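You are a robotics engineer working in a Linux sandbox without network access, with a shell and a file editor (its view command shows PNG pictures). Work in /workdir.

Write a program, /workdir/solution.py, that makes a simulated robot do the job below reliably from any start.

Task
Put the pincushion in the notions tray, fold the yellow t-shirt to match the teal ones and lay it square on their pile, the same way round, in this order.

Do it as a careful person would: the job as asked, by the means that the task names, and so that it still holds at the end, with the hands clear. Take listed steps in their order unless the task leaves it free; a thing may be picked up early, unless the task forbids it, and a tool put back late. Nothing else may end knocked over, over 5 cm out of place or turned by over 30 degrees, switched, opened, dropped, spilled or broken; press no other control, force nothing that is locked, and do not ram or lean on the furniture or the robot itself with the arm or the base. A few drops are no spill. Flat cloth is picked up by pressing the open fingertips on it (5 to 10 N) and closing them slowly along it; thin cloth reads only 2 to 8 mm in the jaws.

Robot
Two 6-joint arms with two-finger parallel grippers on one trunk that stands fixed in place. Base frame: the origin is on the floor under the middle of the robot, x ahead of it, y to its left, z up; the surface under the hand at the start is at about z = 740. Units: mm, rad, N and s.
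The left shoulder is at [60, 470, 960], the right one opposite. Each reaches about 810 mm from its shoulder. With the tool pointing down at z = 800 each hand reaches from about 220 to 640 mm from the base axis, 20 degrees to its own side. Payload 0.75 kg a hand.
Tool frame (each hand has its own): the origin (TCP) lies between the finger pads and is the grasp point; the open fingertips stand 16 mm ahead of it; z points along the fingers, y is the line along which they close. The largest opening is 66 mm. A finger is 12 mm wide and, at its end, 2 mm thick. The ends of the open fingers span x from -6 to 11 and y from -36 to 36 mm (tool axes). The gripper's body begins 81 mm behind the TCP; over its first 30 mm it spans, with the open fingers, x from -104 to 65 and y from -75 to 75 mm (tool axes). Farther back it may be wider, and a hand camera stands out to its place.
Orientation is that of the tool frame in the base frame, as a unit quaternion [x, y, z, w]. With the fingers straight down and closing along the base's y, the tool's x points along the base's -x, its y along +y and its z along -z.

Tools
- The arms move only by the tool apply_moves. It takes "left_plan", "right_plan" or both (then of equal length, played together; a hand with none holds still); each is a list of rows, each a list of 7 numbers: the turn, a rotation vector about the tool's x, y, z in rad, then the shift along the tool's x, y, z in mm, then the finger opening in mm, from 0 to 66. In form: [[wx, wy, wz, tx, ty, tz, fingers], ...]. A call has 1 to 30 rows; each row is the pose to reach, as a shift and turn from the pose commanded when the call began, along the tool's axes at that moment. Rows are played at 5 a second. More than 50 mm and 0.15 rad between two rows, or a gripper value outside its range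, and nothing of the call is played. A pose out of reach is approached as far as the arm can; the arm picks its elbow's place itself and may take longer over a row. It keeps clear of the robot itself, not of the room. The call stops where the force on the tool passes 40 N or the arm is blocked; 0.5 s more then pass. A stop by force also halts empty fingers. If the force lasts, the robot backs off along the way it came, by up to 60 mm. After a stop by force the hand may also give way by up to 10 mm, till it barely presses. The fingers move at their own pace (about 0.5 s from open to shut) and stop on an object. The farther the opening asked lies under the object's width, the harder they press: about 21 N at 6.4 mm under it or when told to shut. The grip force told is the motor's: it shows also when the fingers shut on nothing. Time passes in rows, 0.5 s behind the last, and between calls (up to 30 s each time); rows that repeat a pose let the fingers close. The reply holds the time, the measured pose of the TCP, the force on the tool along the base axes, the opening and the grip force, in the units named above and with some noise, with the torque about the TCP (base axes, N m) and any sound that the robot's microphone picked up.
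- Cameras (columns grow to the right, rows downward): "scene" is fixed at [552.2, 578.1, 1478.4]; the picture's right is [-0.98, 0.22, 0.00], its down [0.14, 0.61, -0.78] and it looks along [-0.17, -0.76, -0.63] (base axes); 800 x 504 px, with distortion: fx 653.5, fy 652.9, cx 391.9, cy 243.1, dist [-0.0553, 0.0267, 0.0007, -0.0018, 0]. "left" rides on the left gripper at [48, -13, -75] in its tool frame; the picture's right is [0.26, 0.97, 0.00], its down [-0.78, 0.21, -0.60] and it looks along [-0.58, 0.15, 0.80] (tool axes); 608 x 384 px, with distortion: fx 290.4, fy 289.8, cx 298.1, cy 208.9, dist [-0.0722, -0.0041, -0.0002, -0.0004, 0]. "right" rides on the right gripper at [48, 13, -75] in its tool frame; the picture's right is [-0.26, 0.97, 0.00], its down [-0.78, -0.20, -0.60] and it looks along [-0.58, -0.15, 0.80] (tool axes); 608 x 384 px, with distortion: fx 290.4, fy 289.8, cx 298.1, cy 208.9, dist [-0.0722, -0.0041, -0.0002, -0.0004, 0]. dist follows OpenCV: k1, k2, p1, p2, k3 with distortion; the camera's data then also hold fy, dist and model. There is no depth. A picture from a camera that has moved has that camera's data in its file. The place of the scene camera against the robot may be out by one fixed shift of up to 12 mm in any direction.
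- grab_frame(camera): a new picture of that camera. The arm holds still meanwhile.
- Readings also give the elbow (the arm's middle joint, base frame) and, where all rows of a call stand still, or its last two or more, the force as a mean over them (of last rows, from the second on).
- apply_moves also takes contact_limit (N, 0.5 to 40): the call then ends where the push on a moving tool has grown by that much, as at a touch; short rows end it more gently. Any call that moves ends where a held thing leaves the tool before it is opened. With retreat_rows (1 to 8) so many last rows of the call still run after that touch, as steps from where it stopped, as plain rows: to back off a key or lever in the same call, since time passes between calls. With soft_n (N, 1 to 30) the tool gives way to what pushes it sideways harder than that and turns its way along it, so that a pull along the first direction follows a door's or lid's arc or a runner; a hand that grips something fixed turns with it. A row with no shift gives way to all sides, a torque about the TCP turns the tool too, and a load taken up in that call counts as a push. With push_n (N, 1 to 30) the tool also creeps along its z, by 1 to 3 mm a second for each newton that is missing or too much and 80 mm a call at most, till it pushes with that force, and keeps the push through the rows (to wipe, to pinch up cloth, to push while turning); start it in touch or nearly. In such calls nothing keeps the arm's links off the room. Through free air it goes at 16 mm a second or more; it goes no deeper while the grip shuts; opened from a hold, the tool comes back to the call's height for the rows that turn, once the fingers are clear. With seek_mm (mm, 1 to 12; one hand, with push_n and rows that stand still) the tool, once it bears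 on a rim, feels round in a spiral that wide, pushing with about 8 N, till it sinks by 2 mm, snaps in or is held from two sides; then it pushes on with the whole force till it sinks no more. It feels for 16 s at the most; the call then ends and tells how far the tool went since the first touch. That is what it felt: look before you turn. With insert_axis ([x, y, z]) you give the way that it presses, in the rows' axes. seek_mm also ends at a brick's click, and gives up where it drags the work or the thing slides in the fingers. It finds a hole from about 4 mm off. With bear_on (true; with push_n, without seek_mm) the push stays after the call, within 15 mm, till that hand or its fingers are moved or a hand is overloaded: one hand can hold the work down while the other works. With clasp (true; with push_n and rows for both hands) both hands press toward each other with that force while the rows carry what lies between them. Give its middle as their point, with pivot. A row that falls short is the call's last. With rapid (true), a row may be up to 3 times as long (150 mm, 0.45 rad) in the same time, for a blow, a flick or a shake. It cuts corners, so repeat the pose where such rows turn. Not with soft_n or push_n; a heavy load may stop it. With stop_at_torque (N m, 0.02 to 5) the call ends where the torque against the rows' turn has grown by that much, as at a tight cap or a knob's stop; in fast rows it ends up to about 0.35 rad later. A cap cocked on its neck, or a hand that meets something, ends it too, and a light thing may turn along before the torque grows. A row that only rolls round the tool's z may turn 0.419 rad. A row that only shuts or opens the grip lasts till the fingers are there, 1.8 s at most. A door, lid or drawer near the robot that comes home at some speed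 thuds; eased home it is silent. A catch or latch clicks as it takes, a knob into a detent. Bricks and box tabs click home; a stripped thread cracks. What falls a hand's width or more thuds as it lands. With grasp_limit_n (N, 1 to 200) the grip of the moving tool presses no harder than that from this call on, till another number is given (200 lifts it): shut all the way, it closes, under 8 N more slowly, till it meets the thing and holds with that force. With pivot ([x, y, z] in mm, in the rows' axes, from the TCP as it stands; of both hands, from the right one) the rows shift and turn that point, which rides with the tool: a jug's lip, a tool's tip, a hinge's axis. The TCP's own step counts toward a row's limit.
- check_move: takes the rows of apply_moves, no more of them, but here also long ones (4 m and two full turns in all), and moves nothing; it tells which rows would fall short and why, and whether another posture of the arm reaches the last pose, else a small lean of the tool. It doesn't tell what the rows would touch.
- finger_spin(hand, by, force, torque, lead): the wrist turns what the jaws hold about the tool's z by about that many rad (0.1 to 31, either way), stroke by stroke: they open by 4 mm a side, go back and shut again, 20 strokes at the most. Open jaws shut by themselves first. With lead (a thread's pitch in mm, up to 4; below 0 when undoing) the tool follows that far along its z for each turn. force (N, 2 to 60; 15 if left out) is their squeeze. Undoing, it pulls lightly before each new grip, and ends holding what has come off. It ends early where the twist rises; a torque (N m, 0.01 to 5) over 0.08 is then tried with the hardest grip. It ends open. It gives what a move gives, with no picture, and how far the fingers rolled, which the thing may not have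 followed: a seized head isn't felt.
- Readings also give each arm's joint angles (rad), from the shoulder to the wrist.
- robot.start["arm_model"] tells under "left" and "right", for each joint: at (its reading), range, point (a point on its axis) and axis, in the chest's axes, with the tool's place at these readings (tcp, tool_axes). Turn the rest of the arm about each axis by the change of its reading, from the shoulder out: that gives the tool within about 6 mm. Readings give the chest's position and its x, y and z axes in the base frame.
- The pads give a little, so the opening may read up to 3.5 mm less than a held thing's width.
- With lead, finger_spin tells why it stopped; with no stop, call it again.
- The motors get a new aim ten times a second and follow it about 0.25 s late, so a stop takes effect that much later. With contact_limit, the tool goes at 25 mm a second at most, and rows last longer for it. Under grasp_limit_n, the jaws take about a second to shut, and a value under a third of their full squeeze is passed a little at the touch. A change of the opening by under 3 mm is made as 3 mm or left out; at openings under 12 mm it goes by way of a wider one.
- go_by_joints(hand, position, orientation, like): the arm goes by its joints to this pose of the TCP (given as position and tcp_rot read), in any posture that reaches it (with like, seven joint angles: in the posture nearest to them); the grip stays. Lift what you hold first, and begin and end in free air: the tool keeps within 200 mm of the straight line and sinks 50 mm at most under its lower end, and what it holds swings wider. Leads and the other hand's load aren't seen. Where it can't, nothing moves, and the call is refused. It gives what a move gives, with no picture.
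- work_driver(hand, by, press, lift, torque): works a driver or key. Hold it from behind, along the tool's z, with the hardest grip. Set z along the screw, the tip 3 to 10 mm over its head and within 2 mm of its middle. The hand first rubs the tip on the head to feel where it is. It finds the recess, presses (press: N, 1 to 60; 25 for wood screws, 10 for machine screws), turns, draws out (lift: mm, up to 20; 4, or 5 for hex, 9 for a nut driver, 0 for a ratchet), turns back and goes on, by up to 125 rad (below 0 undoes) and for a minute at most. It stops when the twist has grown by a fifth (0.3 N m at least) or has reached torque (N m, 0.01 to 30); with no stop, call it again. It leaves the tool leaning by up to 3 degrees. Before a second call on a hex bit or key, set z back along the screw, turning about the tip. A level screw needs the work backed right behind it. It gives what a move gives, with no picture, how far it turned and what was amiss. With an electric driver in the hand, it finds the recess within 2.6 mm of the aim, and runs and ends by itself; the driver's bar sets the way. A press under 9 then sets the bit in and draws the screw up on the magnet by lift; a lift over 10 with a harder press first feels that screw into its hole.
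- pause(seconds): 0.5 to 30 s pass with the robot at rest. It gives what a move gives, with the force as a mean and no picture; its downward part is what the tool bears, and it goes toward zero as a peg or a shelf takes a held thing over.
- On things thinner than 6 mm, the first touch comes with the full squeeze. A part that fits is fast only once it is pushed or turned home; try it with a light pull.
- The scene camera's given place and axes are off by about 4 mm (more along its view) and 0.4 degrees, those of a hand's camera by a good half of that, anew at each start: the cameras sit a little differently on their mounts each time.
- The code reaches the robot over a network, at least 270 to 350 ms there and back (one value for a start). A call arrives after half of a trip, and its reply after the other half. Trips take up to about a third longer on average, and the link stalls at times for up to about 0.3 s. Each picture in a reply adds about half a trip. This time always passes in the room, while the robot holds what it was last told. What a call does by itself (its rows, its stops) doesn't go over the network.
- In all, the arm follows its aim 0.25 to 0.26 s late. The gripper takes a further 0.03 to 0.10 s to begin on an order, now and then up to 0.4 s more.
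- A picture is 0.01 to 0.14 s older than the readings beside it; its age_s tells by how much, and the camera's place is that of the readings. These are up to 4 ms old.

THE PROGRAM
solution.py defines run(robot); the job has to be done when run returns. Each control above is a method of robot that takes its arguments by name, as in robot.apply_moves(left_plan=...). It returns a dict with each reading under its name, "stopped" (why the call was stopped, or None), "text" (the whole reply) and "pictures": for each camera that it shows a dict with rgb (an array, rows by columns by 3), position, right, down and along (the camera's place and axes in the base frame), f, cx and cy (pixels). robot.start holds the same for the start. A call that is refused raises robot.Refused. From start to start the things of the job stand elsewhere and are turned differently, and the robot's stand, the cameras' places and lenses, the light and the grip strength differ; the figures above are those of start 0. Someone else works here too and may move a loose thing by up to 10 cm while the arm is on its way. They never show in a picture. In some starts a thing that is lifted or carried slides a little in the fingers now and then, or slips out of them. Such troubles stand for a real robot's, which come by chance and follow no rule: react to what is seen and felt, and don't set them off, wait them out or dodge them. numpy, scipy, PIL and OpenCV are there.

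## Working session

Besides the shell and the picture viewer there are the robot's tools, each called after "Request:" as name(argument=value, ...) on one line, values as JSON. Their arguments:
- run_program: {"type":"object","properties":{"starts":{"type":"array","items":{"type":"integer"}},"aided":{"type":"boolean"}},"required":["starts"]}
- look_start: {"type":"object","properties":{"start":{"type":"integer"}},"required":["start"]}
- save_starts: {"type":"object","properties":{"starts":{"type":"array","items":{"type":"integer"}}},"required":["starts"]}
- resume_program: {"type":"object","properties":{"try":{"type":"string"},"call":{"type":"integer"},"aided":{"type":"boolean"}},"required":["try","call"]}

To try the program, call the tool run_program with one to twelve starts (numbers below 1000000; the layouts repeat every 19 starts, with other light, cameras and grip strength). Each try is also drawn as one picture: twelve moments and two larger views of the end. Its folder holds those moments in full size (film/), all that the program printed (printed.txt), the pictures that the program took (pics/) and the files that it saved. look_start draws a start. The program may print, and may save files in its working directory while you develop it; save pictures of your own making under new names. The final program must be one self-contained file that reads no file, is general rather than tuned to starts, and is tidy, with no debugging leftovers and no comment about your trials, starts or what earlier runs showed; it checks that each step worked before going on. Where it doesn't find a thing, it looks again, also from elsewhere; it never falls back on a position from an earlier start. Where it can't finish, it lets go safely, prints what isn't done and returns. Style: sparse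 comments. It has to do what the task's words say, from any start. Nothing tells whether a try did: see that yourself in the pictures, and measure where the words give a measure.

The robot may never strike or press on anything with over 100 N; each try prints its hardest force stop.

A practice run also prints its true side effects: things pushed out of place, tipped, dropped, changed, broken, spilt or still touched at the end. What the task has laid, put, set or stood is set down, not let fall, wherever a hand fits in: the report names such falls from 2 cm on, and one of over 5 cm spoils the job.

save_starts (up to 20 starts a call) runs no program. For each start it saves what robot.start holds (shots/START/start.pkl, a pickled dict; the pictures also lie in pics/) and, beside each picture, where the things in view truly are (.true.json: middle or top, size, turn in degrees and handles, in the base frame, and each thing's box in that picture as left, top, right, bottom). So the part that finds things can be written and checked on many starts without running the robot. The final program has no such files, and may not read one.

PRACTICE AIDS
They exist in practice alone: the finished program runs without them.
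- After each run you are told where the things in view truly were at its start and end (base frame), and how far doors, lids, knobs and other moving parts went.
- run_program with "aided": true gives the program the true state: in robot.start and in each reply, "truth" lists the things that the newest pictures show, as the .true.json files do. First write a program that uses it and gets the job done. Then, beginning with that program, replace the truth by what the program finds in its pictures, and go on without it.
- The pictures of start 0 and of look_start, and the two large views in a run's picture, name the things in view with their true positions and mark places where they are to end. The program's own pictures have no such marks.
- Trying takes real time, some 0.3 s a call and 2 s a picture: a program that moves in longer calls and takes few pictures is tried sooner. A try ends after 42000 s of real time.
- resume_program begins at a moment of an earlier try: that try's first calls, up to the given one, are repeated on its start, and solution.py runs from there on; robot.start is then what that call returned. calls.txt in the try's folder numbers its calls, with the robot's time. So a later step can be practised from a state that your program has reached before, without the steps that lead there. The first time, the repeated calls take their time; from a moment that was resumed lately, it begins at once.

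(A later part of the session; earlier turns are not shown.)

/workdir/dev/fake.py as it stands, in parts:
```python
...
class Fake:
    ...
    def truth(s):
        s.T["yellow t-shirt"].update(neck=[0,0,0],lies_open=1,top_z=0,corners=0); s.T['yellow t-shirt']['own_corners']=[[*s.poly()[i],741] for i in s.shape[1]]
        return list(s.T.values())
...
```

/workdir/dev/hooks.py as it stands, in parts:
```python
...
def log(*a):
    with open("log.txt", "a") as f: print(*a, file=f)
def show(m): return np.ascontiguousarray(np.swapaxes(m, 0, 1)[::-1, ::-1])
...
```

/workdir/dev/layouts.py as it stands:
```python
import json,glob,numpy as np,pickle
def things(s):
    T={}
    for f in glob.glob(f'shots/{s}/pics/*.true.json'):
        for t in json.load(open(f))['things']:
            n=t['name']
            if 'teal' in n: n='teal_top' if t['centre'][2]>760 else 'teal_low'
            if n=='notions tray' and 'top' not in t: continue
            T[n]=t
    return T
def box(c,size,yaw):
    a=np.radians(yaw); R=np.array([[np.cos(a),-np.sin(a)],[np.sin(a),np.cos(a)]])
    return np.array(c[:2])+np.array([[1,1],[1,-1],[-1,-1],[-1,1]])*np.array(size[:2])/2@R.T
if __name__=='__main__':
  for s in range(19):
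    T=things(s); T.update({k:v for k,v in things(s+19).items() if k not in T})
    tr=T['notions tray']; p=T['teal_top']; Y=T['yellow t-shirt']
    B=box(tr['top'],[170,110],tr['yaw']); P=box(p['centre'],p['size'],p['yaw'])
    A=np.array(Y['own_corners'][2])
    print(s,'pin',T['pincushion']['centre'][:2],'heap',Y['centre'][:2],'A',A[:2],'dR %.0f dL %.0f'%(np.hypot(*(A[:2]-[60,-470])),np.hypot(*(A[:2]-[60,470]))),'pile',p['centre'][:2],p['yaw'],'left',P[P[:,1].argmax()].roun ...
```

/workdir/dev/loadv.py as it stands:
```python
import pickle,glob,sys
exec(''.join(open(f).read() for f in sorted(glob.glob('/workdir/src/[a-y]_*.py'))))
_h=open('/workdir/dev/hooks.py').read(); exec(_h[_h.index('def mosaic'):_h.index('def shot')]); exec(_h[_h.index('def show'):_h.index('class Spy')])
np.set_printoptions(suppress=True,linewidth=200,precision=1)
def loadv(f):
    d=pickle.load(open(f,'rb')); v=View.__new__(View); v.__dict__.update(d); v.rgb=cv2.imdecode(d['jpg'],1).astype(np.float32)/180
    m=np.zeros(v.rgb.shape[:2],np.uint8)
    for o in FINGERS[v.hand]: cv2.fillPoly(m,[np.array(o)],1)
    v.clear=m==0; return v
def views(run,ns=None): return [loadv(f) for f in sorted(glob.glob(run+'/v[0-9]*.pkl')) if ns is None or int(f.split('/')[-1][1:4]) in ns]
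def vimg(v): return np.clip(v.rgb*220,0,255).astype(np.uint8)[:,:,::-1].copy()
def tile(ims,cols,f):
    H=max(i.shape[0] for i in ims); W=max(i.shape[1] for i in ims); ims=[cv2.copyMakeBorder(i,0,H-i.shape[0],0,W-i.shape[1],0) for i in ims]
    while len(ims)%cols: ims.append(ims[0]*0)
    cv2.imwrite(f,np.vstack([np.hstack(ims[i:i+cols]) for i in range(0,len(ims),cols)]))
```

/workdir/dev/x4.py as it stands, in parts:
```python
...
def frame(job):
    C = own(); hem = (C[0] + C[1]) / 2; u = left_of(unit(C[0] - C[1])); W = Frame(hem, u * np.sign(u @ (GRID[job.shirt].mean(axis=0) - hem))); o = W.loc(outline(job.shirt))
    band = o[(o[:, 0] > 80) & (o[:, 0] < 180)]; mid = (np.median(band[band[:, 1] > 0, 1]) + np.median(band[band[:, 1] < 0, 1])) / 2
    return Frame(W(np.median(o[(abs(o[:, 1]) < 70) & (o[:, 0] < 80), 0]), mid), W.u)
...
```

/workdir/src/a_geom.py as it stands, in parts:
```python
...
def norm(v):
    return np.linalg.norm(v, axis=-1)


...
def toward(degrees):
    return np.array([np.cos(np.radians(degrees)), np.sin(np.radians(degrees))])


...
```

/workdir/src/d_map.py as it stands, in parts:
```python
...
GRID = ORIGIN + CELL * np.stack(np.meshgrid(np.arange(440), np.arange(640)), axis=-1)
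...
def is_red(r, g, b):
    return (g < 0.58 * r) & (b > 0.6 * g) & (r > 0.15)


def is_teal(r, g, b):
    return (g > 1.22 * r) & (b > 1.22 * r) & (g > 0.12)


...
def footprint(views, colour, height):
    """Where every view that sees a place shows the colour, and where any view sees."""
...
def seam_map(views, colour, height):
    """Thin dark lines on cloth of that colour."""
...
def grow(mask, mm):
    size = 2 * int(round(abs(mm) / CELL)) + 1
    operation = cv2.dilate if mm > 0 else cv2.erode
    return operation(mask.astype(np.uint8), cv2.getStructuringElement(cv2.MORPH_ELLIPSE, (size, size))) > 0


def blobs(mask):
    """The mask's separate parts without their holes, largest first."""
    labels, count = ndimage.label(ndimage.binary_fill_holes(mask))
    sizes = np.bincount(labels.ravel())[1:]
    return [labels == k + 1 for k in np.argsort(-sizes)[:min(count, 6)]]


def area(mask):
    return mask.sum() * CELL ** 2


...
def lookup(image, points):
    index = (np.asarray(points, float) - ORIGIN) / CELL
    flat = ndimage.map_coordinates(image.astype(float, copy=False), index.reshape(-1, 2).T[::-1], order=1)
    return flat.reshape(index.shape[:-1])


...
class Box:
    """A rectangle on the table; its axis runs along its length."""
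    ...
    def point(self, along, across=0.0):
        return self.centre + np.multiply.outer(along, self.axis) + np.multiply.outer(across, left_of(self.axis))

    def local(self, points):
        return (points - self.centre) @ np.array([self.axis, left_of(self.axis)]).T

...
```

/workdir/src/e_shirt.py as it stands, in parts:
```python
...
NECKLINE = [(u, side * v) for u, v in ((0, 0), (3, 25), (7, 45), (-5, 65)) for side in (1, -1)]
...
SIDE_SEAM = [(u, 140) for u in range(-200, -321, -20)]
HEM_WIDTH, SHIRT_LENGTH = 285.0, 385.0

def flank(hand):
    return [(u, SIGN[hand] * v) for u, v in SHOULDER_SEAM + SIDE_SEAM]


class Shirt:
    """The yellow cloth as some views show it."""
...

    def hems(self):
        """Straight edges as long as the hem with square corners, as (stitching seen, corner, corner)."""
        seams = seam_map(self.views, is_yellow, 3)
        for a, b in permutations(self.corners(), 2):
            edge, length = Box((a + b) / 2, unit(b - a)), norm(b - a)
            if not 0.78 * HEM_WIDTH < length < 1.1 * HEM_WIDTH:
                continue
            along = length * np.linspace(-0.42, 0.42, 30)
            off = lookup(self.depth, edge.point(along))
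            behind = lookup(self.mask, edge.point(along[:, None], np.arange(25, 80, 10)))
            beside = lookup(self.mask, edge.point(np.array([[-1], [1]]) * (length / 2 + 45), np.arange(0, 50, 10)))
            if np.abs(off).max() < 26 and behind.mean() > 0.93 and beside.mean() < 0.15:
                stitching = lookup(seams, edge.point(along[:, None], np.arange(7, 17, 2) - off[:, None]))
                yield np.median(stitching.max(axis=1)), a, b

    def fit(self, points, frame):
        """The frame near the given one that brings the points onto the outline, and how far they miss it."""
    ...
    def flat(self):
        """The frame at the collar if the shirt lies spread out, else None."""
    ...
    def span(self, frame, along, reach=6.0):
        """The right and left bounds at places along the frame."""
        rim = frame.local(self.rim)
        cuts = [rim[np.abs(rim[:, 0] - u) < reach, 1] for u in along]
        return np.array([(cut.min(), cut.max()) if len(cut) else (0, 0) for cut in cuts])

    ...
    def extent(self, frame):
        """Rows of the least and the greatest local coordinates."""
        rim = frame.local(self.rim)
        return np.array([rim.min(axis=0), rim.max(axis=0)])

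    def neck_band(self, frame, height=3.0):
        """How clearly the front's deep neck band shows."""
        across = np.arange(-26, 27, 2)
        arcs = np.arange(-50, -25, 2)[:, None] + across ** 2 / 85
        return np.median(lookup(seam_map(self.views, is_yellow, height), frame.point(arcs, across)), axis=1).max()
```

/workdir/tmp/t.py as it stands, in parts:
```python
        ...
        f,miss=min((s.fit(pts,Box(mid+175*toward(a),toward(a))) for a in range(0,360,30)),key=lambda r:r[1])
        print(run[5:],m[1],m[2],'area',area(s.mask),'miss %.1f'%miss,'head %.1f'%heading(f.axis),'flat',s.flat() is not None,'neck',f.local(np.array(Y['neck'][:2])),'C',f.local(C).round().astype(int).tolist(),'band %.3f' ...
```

```bash
cd /workdir && grep -h -E "NOTE side1|FACE" runs/018_start{0,4,8,12}/log.txt | cut -c1-200; for n in 0 12; do sed -n '/> tuck_side/,/> slide/p' runs/018_start$n/log.txt | grep -v -E "SHOT|area|329, 178|held|^[<>]" | cut -c1-200 | head -12; done; cat > tmp/t2.py <<'E'
exec(open('/workdir/dev/loadv.py').read())
ims=[]
for n in (0,4,8,12):
    ims+=[cv2.resize(cv2.imread(f)[55:290,65:275],None,fx=1.9,fy=1.9,interpolation=cv2.INTER_CUBIC) for f in sorted(glob.glob(f'runs/018_start{n}/m*.png'))[-5:-1]]
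tile(ims[:8]+ims[8:],4,'tmp/a.png')
E
python3 tmp/t2.py
```

```text
FACE True 0.0052
NOTE side1 [607.2 -15.6] 1.1 4.416204495249759 [-58.5 -61.2 -66.  -68.7 -73.5 -76.3 -77.  -77.8]
FACE True 0.0102
FACE True 0.0042
FACE True 0.0056
NOTE side1 [617.4 -12.3] 2.1 5.4438277673671935 [-70.3 -69.4 -69.2 -74.7 -76.1 -77.6 -79.  -82.5]
FACE True 0.0062
NOTE side1 [629.    3.7] 3.3 4.909118351484049 [-73.6 -75.9 -77.9 -78.5 -78.8 -79.1 -81.4 -85.3]
FACE True 0.0042
NOTE side1 [602.1  51.1] 4.5 4.5605587693609255 [-66.5 -69.6 -74.8 -79.9 -81.1 -84.2 -89.4 -86.6]
PINCH {'right': ([549.0, -84.0], 'A@75'), 'left': ([283.0, -85.0], 'hem1@47')}
  c75 t=161.8 w=735 | r [549, -84, 762, 0, 12, 0, 28] err [ 0.2 -1.4  0.1] F [-11 -10   2] op 27.7 | l [283, -85, 762, 0, 7, 0, 28] err [-1.8 -0.8  1.2] F [-5 15  1] op 27.4 
  c76 t=165.5 w=778 | r [546, -87, 732, 0, 12, 0, 0] err [4.  2.9 9. ] F [-9 -8  6] op 3.2 | l [282, -81, 732, 0, 7, 0, 0] err [ 1.6 -7.6 17.4] F [-4 13 14] op 2.9 
  c77 t=170.5 w=834 | l [280, -85, 751, 0, 1, -2, 0] err [0.7 0.7 0.8] F [-5 15  2] op 2.2 | r [552, -84, 751, 0, 8, 6, 0] err [ 1.9 -1.2 -0.1] F [-3 -1  1] op 2.9 
  c78 t=172.6 w=853 | l [280, -85, 801, 0, 1, -3, 30] err [ 0.5 -0.2  2.8] F [  7 -15  -3] op 30.2 | r [552, -84, 801, 0, 9, 7, 30] err [ 1.1 -2.6  0.1] F [10  8 -3] op 29.9 
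NOTE side1 [607.2 -15.6] 1.1 4.416204495249759 [-58.5 -61.2 -66.  -68.7 -73.5 -76.3 -77.  -77.8]
PINCH {'left': ([551.0, 63.0], 'A@63'), 'right': ([283.0, 58.0], 'hem0@63')}
  GAP 23
  c82 t=180.7 w=860 | l [551, 63, 762, 1, 18, 0, 28] err [1.  1.1 1.3] F [-8  8  2] op 28.1 | r [283, 58, 762, 1, 0, 0, 28] err [-1.9 -1.4 -2. ] F [ 0 -1  2] op 28.1 
  c83 t=184.4 w=897 | l [548, 66, 732, 1, 18, 0, 0] err [ 7.3 -4.9 17.6] F [-4  5 12] op 4.7 | r [282, 55, 732, 1, 0, 0, 0] err [-0.2  4.7  8.4] F [-4 -9  7] op 4.0 
  c84 t=189.2 w=953 | l [554, 63, 751, 1, 11, -9, 0] err [-2.2 -4.   0.1] F [ 6 -6  4] op 4.3 | r [280, 58, 751, 1, 0, 0, 0] err [ 0.1 -0.3  0.6] F [ -4 -11   1] op 4.0 
  c85 t=191.2 w=975 | l [554, 63, 801, 1, 11, -9, 30] err [0.1 1.5 0.7] F [ 1 -1 -3] op 30.2 | r [280, 58, 801, 1, 0, 0, 30] err [-0.2  0.7  1. ] F [ 0  1 -3] op 29.9 
PINCH {'right': ([550.0, -34.0], 'A@68'), 'left': ([283.0, -38.0], 'hem1@57')}
  GAP 12
  c111 t=241.6 w=1145 | r [550, -34, 762, 6, 24, 2, 28] err [-0.7 -5.5 -7.1] F [-4 -5  2] op 28.2 | l [283, -38, 762, 1, 0, 0, 28] err [-1.3  0.1 -0.6] F [0 0 2] op 27.6 
  GAP 16
  c112 t=245.3 w=1172 | r [548, -37, 732, 6, 24, 2, 0] err [ 7.4  2.3 13.4] F [-9 -8 10] op 3.4 | l [281, -34, 732, 1, 0, 0, 0] err [ 1.9 -5.8 11.1] F [-4  9 11] op 2.2 
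  GAP 18
  c113 t=250.1 w=1220 | l [280, -38, 751, 1, 0, 0, 0] err [1.  0.4 0.7] F [-4 10  2] op 2.2 | r [553, -34, 751, 6, 14, 13, 0] err [ 0.4 -2.8 -1.1] F [-11  -8   3] op 3.1 
  c114 t=252.3 w=1240 | l [280, -38, 801, 1, 0, 0, 30] err [ 0.9 -0.7  1.2] F [ 2 -2 -4] op 30.4 | r [553, -34, 801, 6, 14, 13, 30] err [ 2.1 -2.4  0.1] F [-2  0 -4] op 30.1 
NOTE side1 [602.1  51.1] 4.5 4.5605587693609255 [-66.5 -69.6 -74.8 -79.9 -81.1 -84.2 -89.4 -86.6]
PINCH {'left': ([541.0, 126.0], 'A@73'), 'right': ([283.0, 106.0], 'hem0@62')}
  c118 t=260.3 w=1250 | l [541, 126, 762, 5, 1, 0, 28] err [ 2.9 -0.3 -1.4] F [-11   7   2] op 28.2 | r [283, 106, 762, 13, 15, 3, 28] err [-1.   0.  -0.1] F [ -4 -15   1] op 28.2 
  c119 t=264.0 w=1314 | l [538, 129, 732, 5, 1, 0, 0] err [ 6.5 -1.9 10.3] F [0 0 9] op 4.0 | r [282, 103, 732, 13, 15, 3, 0] err [ 2.9  9.5 13.7] F [ -4 -10   9] op 3.1 
```

View /workdir/tmp/a.png

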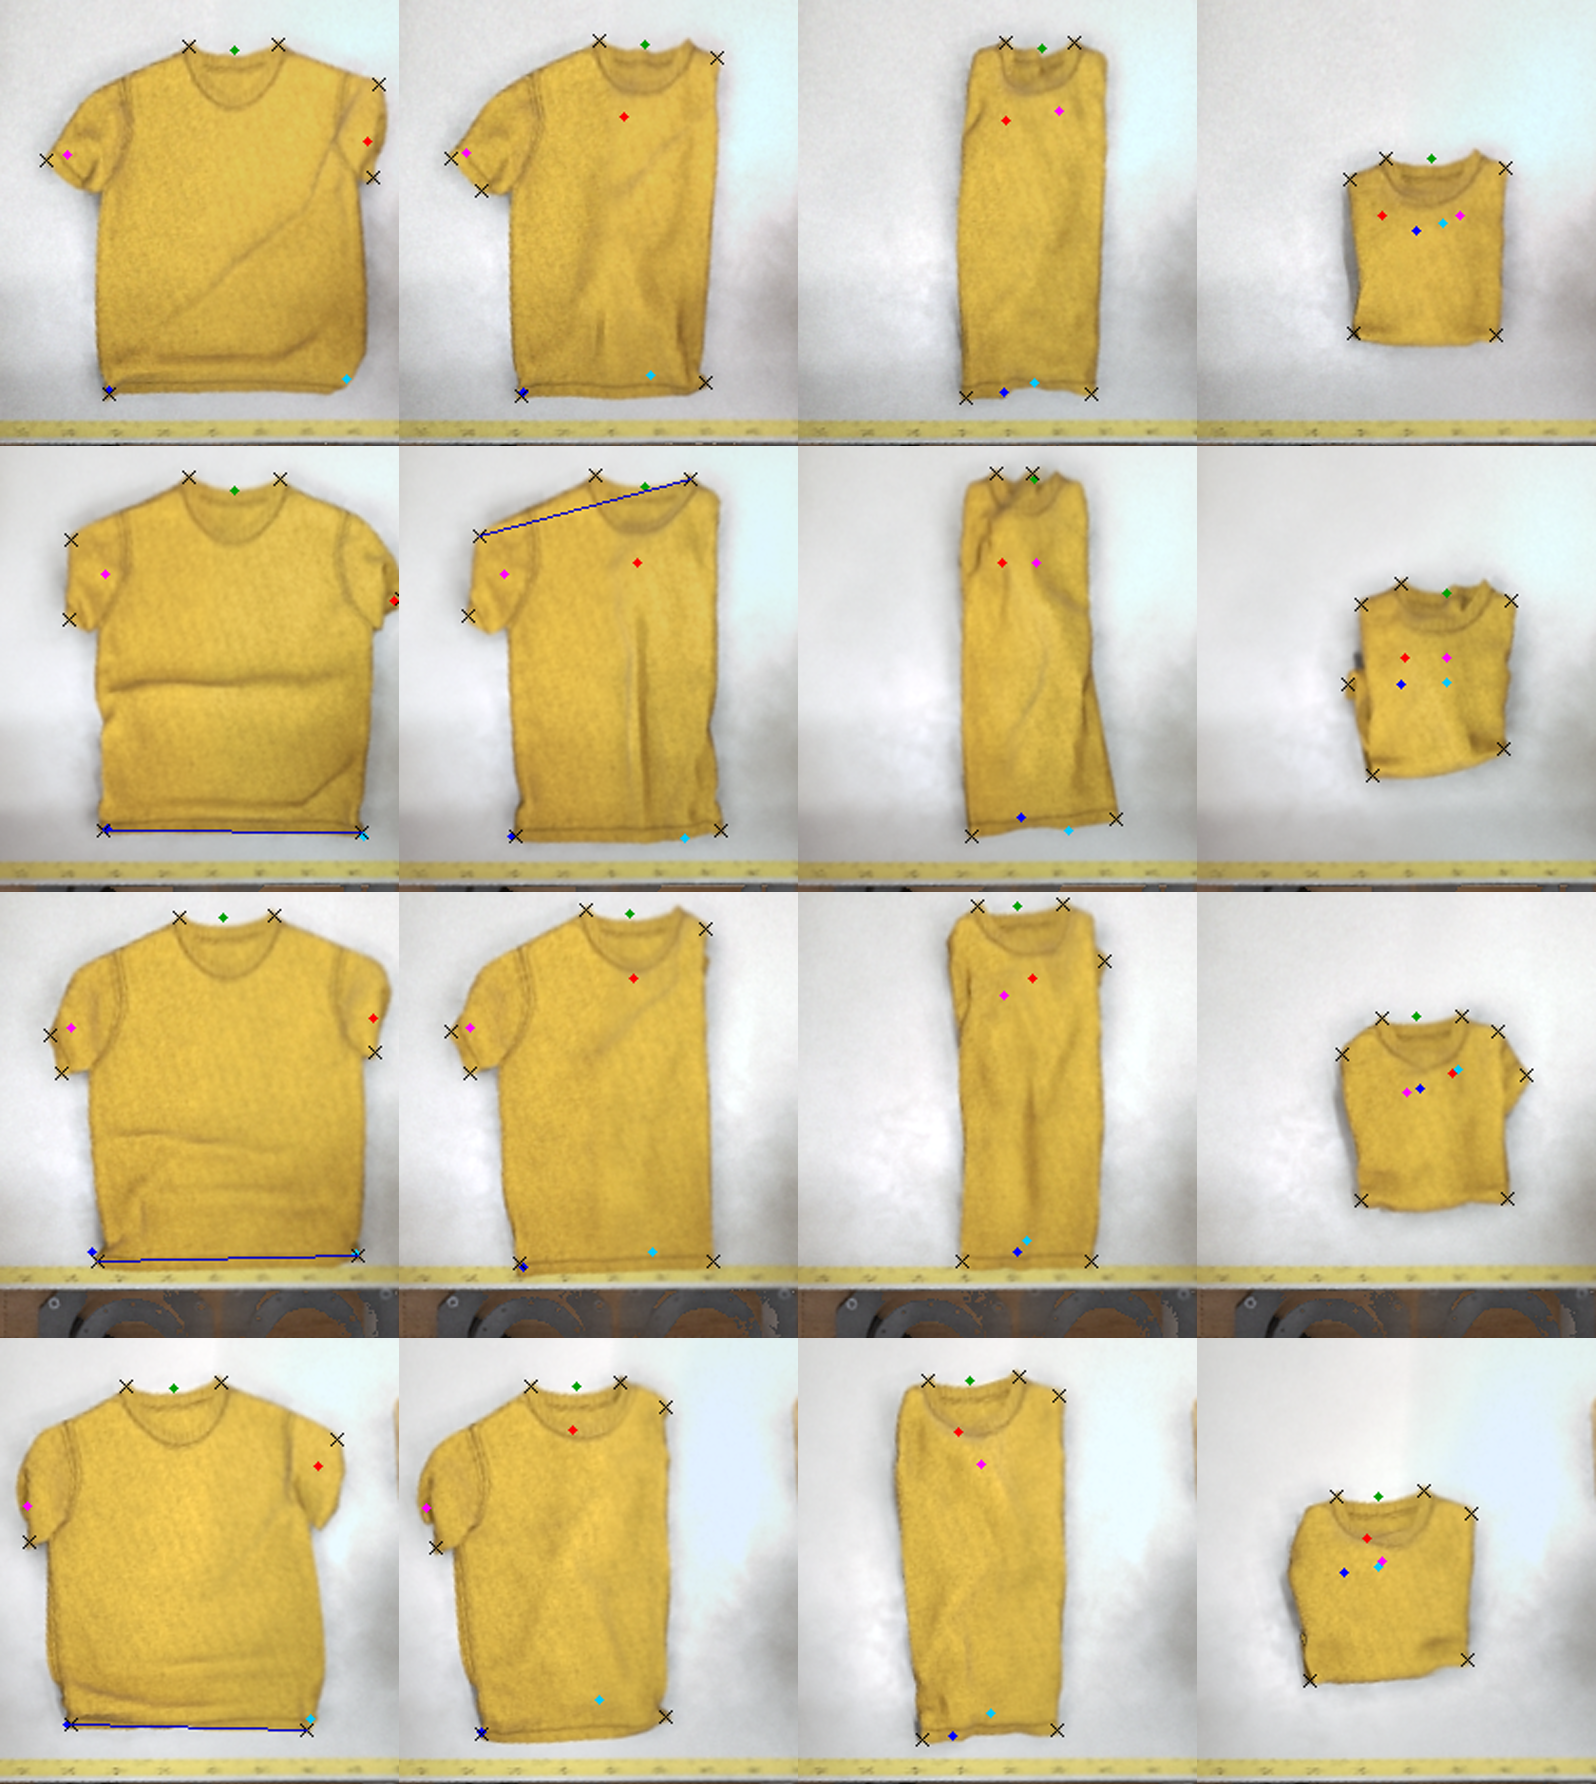

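```bash
cd /workdir && python3 - <<'E'
s=open('src/d_map.py').read()
s=s.replace('return (g > 1.22 * r) & (b > 1.22 * r) & (g > 0.12)','return (g > 1.11 * r) & (b > 1.06 * r) & (g > 0.12) & (r < 0.68)')
s=s.replace('return (g < 0.58 * r) & (b > 0.6 * g) & (r > 0.15)','return (g < 0.62 * r) & (b > 0.66 * g) & (r > 0.15)')
open('src/d_map.py','w').write(s)
E
cat > tmp/t2.py <<'E'
exec(open('/workdir/dev/loadv.py').read())
import re,os
ims=[];S=[]
for run in sorted(glob.glob('runs/006_*')+glob.glob('runs/018_*')):
    L=open(run+'/log.txt').read()
    for m in re.finditer(r'SHOT (\d+) (flat|see)\S* c\d+ v(\d+).*lies_open.: ([\d.]+)',L):
        if float(m[4])<.7: continue
        n=int(m[3]); V=views(run,[n-1,n]); y=footprint(V,is_yellow,5)[0]; y&=GRID[...,0]>150
        s=Shirt(blobs(grow(grow(y,-2),2))[0],V); Y=V[-1].truth['yellow t-shirt']; C=np.array(Y['own_corners'])[:,:2]
        mid=GRID[s.mask].mean(0); pts=NECKLINE+flank('left')+flank('right')
        f,miss=min((s.fit(pts,Box(mid+175*toward(a),toward(a))) for a in range(0,360,30)),key=lambda r:r[1])
        if norm(f.centre-Y['neck'][:2])>40: continue
        up=f.local(C[2])[1]<0
        P=f.point(np.arange(20,-90,-2)[:,None],np.arange(70,-71,-2)); sm=lookup(seam_map(V,is_yellow,5),P); S.append((run,m[1],up,sm))
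        print(run[5:],m[1],up,'miss %.1f'%miss,'area',area(s.mask),'neck',f.local(np.array(Y['neck'][:2])),'len',s.extent(f)[0,0].round(),'w',np.diff(s.span(f,[-200,-250,-300]))[:,0])
        ims.append(cv2.resize(np.clip(sm*3000,0,255).astype(np.uint8),None,fx=3,fy=3))
pickle.dump(S,open('tmp/necks.pkl','wb')); tile(ims,7,'tmp/a.png')
E
python3 tmp/t2.py; python3 - <<'E'
import sys; sys.path.insert(0,'/workdir/dev')
import layouts
for n in range(19):
    T=layouts.things(n); T.update({k:v for k,v in layouts.things(n+19).items() if k not in T}); t=T['teal_top']; print(n,t['centre'][:2],t['yaw']+90,end=' | ')
E
```

```text
006_start1 9 False miss 5.6 area 108320.0 neck [ 1.7 -7.4] len -374.0 w [288.1 288.1 282. ]
006_start12 7 False miss 2.9 area 102908.0 neck [9.7 2.6] len -357.0 w [278.3 274.7 274.4]
006_start14 9 False miss 4.7 area 109144.0 neck [-1.4 -2.1] len -380.0 w [285.2 288.  282.6]
006_start6 7 False miss 6.5 area 103516.0 neck [14.3 -6.8] len -382.0 w [265.9 265.9 263.9]
006_start8 9 False miss 5.7 area 102756.0 neck [12.9  3.1] len -366.0 w [266.4 266.4 268.4]
018_start0 4 True miss 4.9 area 101620.0 neck [ 2.2 -6.3] len -359.0 w [278.2 282.2 280.2]
018_start1 6 True miss 9.3 area 88596.0 neck [-7.7  2.6] len -327.0 w [266.3 270.3 270.2]
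018_start1 7 True miss 7.6 area 85816.0 neck [-11.8  -9.9] len -323.0 w [280.2 278.1 278.2]
018_start1 8 True miss 8.9 area 90844.0 neck [-19.3 -14.4] len -331.0 w [280.1 278.1 274.1]
018_start12 7 True miss 4.6 area 101348.0 neck [ 2.  -6.4] len -369.0 w [279.5 283.9 283. ]
018_start14 5 True miss 9.0 area 92708.0 neck [-6.9 27.3] len -347.0 w [280. 272. 256.]
018_start14 6 True miss 6.8 area 95672.0 neck [-4.4  1.9] len -351.0 w [288.8 277.6 259.1]
018_start14 7 True miss 7.1 area 94512.0 neck [-4.6  0.6] len -341.0 w [278.7 276.8 252.8]
018_start14 8 True miss 9.4 area 92844.0 neck [-4.8 10.8] len -338.0 w [268.2 268.4 254.4]
018_start17 5 True miss 6.0 area 96504.0 neck [-7.5 -1.9] len -353.0 w [291.7 282.5 267.1]
018_start17 6 True miss 8.6 area 94636.0 neck [-11.   23.1] len -333.0 w [280. 282. 260.]
018_start17 7 True miss 11.0 area 88332.0 neck [-11.1  23.7] len -324.0 w [274.3 272.5 254.5]
018_start4 4 True miss 4.5 area 103996.0 neck [-3.3 -2.3] len -372.0 w [288.3 284.3 278.8]
018_start4 5 True miss 6.5 area 95832.0 neck [-6.4 22.5] len -343.0 w [286.5 284.2 272.3]
018_start4 6 True miss 5.1 area 105480.0 neck [-3.3  0.8] len -366.0 w [288.1 280.  274.1]
018_start8 5 True miss 4.9 area 116044.0 neck [4.1 1.1] len -386.0 w [288.2 282.2 278. ]
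018_start9 4 False miss 13.6 area 95372.0 neck [2.2 2.2] len -341.0 w [264.5 239.9 250. ]
018_start9 5 False miss 13.7 area 95480.0 neck [2.1 2. ] len -341.0 w [265.  239.9 250. ]
018_start9 6 False miss 13.7 area 95360.0 neck [2.1 2.5] len -340.0 w [265.  236.8 250. ]
018_start9 7 False miss 13.7 area 95380.0 neck [2.3 2. ] len -341.0 w [264.5 239.3 250. ]
018_start9 8 False miss 13.5 area 95416.0 neck [2.2 2.1] len -341.0 w [264.5 239.9 250.4]
018_start9 9 False miss 13.6 area 95204.0 neck [2.3 2.6] len -341.0 w [265.  238.  250.4]
0 [393.0, -470.0] -7.0 | 1 [365.0, -385.0] 20.0 | 2 [327.0, -316.0] 15.0 | 3 [324.0, -542.0] 9.0 | 4 [398.0, -420.0] 8.0 | 5 [332.0, -437.0] -6.0 | 6 [363.0, -457.0] 14.0 | 7 [302.0, -362.0] 12.0 | 8 [425.0, -396.0] -2.0 | 9 [391.0, -417.0] 23.0 | 10 [354.0, -443.0] -10.0 | 11 [299.0, -260.0] 4.0 | 12 [343.0, -369.0] -1.0 | 13 [316.0, -424.0] 1.0 | 14 [375.0, -326.0] -12.0 | 15 [324.0, -361.0] 16.0 | 16 [338.0, -443.0] 14.0 | 17 [314.0, -347.0] 11.0 | 18 [416.0, -344.0] -4.0 | 
```

View /workdir/tmp/a.png

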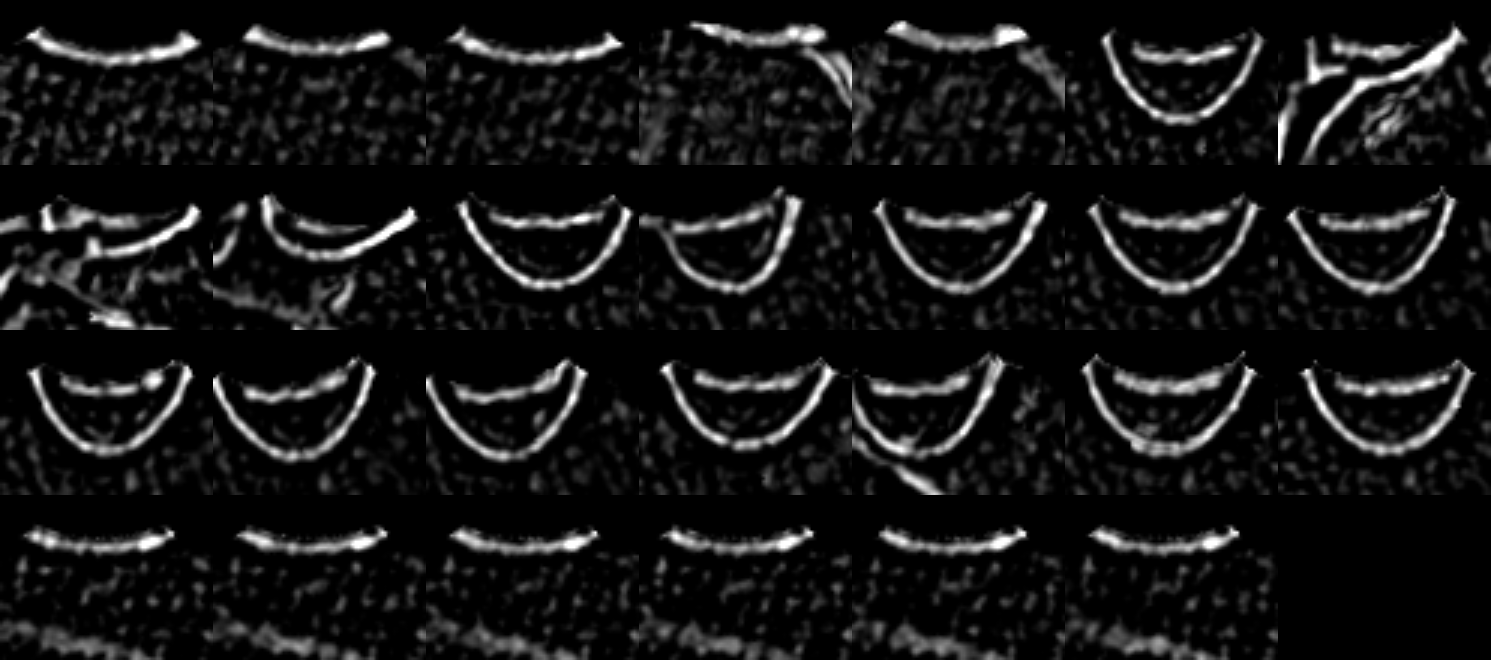

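```bash
cd /workdir && python3 - <<'E'
s=open('src/e_shirt.py').read()
i=s.index('    def neck_band')
s=s[:i]+'''    def neck_band(self, frame, height=5.0):
        """The lowest point of the front's U-shaped neck band; None where it doesn't show."""
        across = np.arange(-36, 37, 3)
        u, v = np.meshgrid(np.arange(-76, -40, 2), np.arange(-34, 35, 2))
        seams = seam_map(self.views, is_yellow, height)
        clarity = np.max([np.percentile(lookup(seams, frame.point(u[..., None] + across ** 2 / bend, v[..., None] + across)),
                                        25, axis=-1) for bend in (36, 44, 54, 66)], axis=0)
        best = clarity.argmax()
        self.clarity = clarity.max()
        return frame.point(u.flat[best], v.flat[best]) if clarity.max() > 0.025 else None
'''
s=s.replace('''    def hems(self):
        """Straight edges as long as the hem with square corners, as (stitching seen, corner, corner)."""
        seams = seam_map(self.views, is_yellow, 3)
''','''    def hems(self):
        """Straight edges as long as the hem with square corners, as (stitching seen, corner, corner)."""
        seams = seam_map(self.views, is_yellow, 3)
''')
s=s.replace('HEM_WIDTH, SHIRT_LENGTH = 285.0, 385.0','HEM_WIDTH, SHIRT_LENGTH = 285.0, 372.0')
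open('src/e_shirt.py','w').write(s)
t=open('tmp/t2.py').read()
t=t[:t.index("        P=f.point")]+"        b=s.neck_band(f); print(run[5:],m[1],up,'%.3f'%s.clarity,None if b is None else f.local(b),f.local(np.array(Y['neck'][:2])))\n"
open('tmp/t3.py','w').write(t)
E
python3 tmp/t3.py
```

```text
006_start1 9 False 0.006 None [ 1.7 -7.4]
006_start12 7 False 0.003 None [9.7 2.6]
006_start14 9 False 0.004 None [-1.4 -2.1]
006_start6 7 False 0.009 None [14.3 -6.8]
006_start8 9 False 0.006 None [12.9  3.1]
018_start0 4 True 0.052 [-60.  -6.] [ 2.2 -6.3]
018_start1 6 True 0.014 None [-7.7  2.6]
018_start1 7 True 0.014 None [-11.8  -9.9]
018_start1 8 True 0.040 [-42.  -4.] [-19.3 -14.4]
018_start12 7 True 0.060 [-60. -10.] [ 2.  -6.4]
018_start14 5 True 0.053 [-60.  10.] [-6.9 27.3]
018_start14 6 True 0.054 [-62.   0.] [-4.4  1.9]
018_start14 7 True 0.056 [-62.  -2.] [-4.6  0.6]
018_start14 8 True 0.056 [-60.   8.] [-4.8 10.8]
018_start17 5 True 0.051 [-60.   0.] [-7.5 -1.9]
018_start17 6 True 0.049 [-64.  16.] [-11.   23.1]
018_start17 7 True 0.052 [-64.  18.] [-11.1  23.7]
018_start4 4 True 0.056 [-56.   0.] [-3.3 -2.3]
018_start4 5 True 0.049 [-60.  26.] [-6.4 22.5]
018_start4 6 True 0.051 [-60.   2.] [-3.3  0.8]
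018_start8 5 True 0.058 [-60.  -2.] [4.1 1.1]
018_start9 4 False 0.003 None [2.2 2.2]
018_start9 5 False 0.006 None [2.1 2. ]
018_start9 6 False 0.009 None [2.1 2.5]
018_start9 7 False 0.006 None [2.3 2. ]
018_start9 8 False 0.004 None [2.2 2.1]
018_start9 9 False 0.006 None [2.3 2.6]
```

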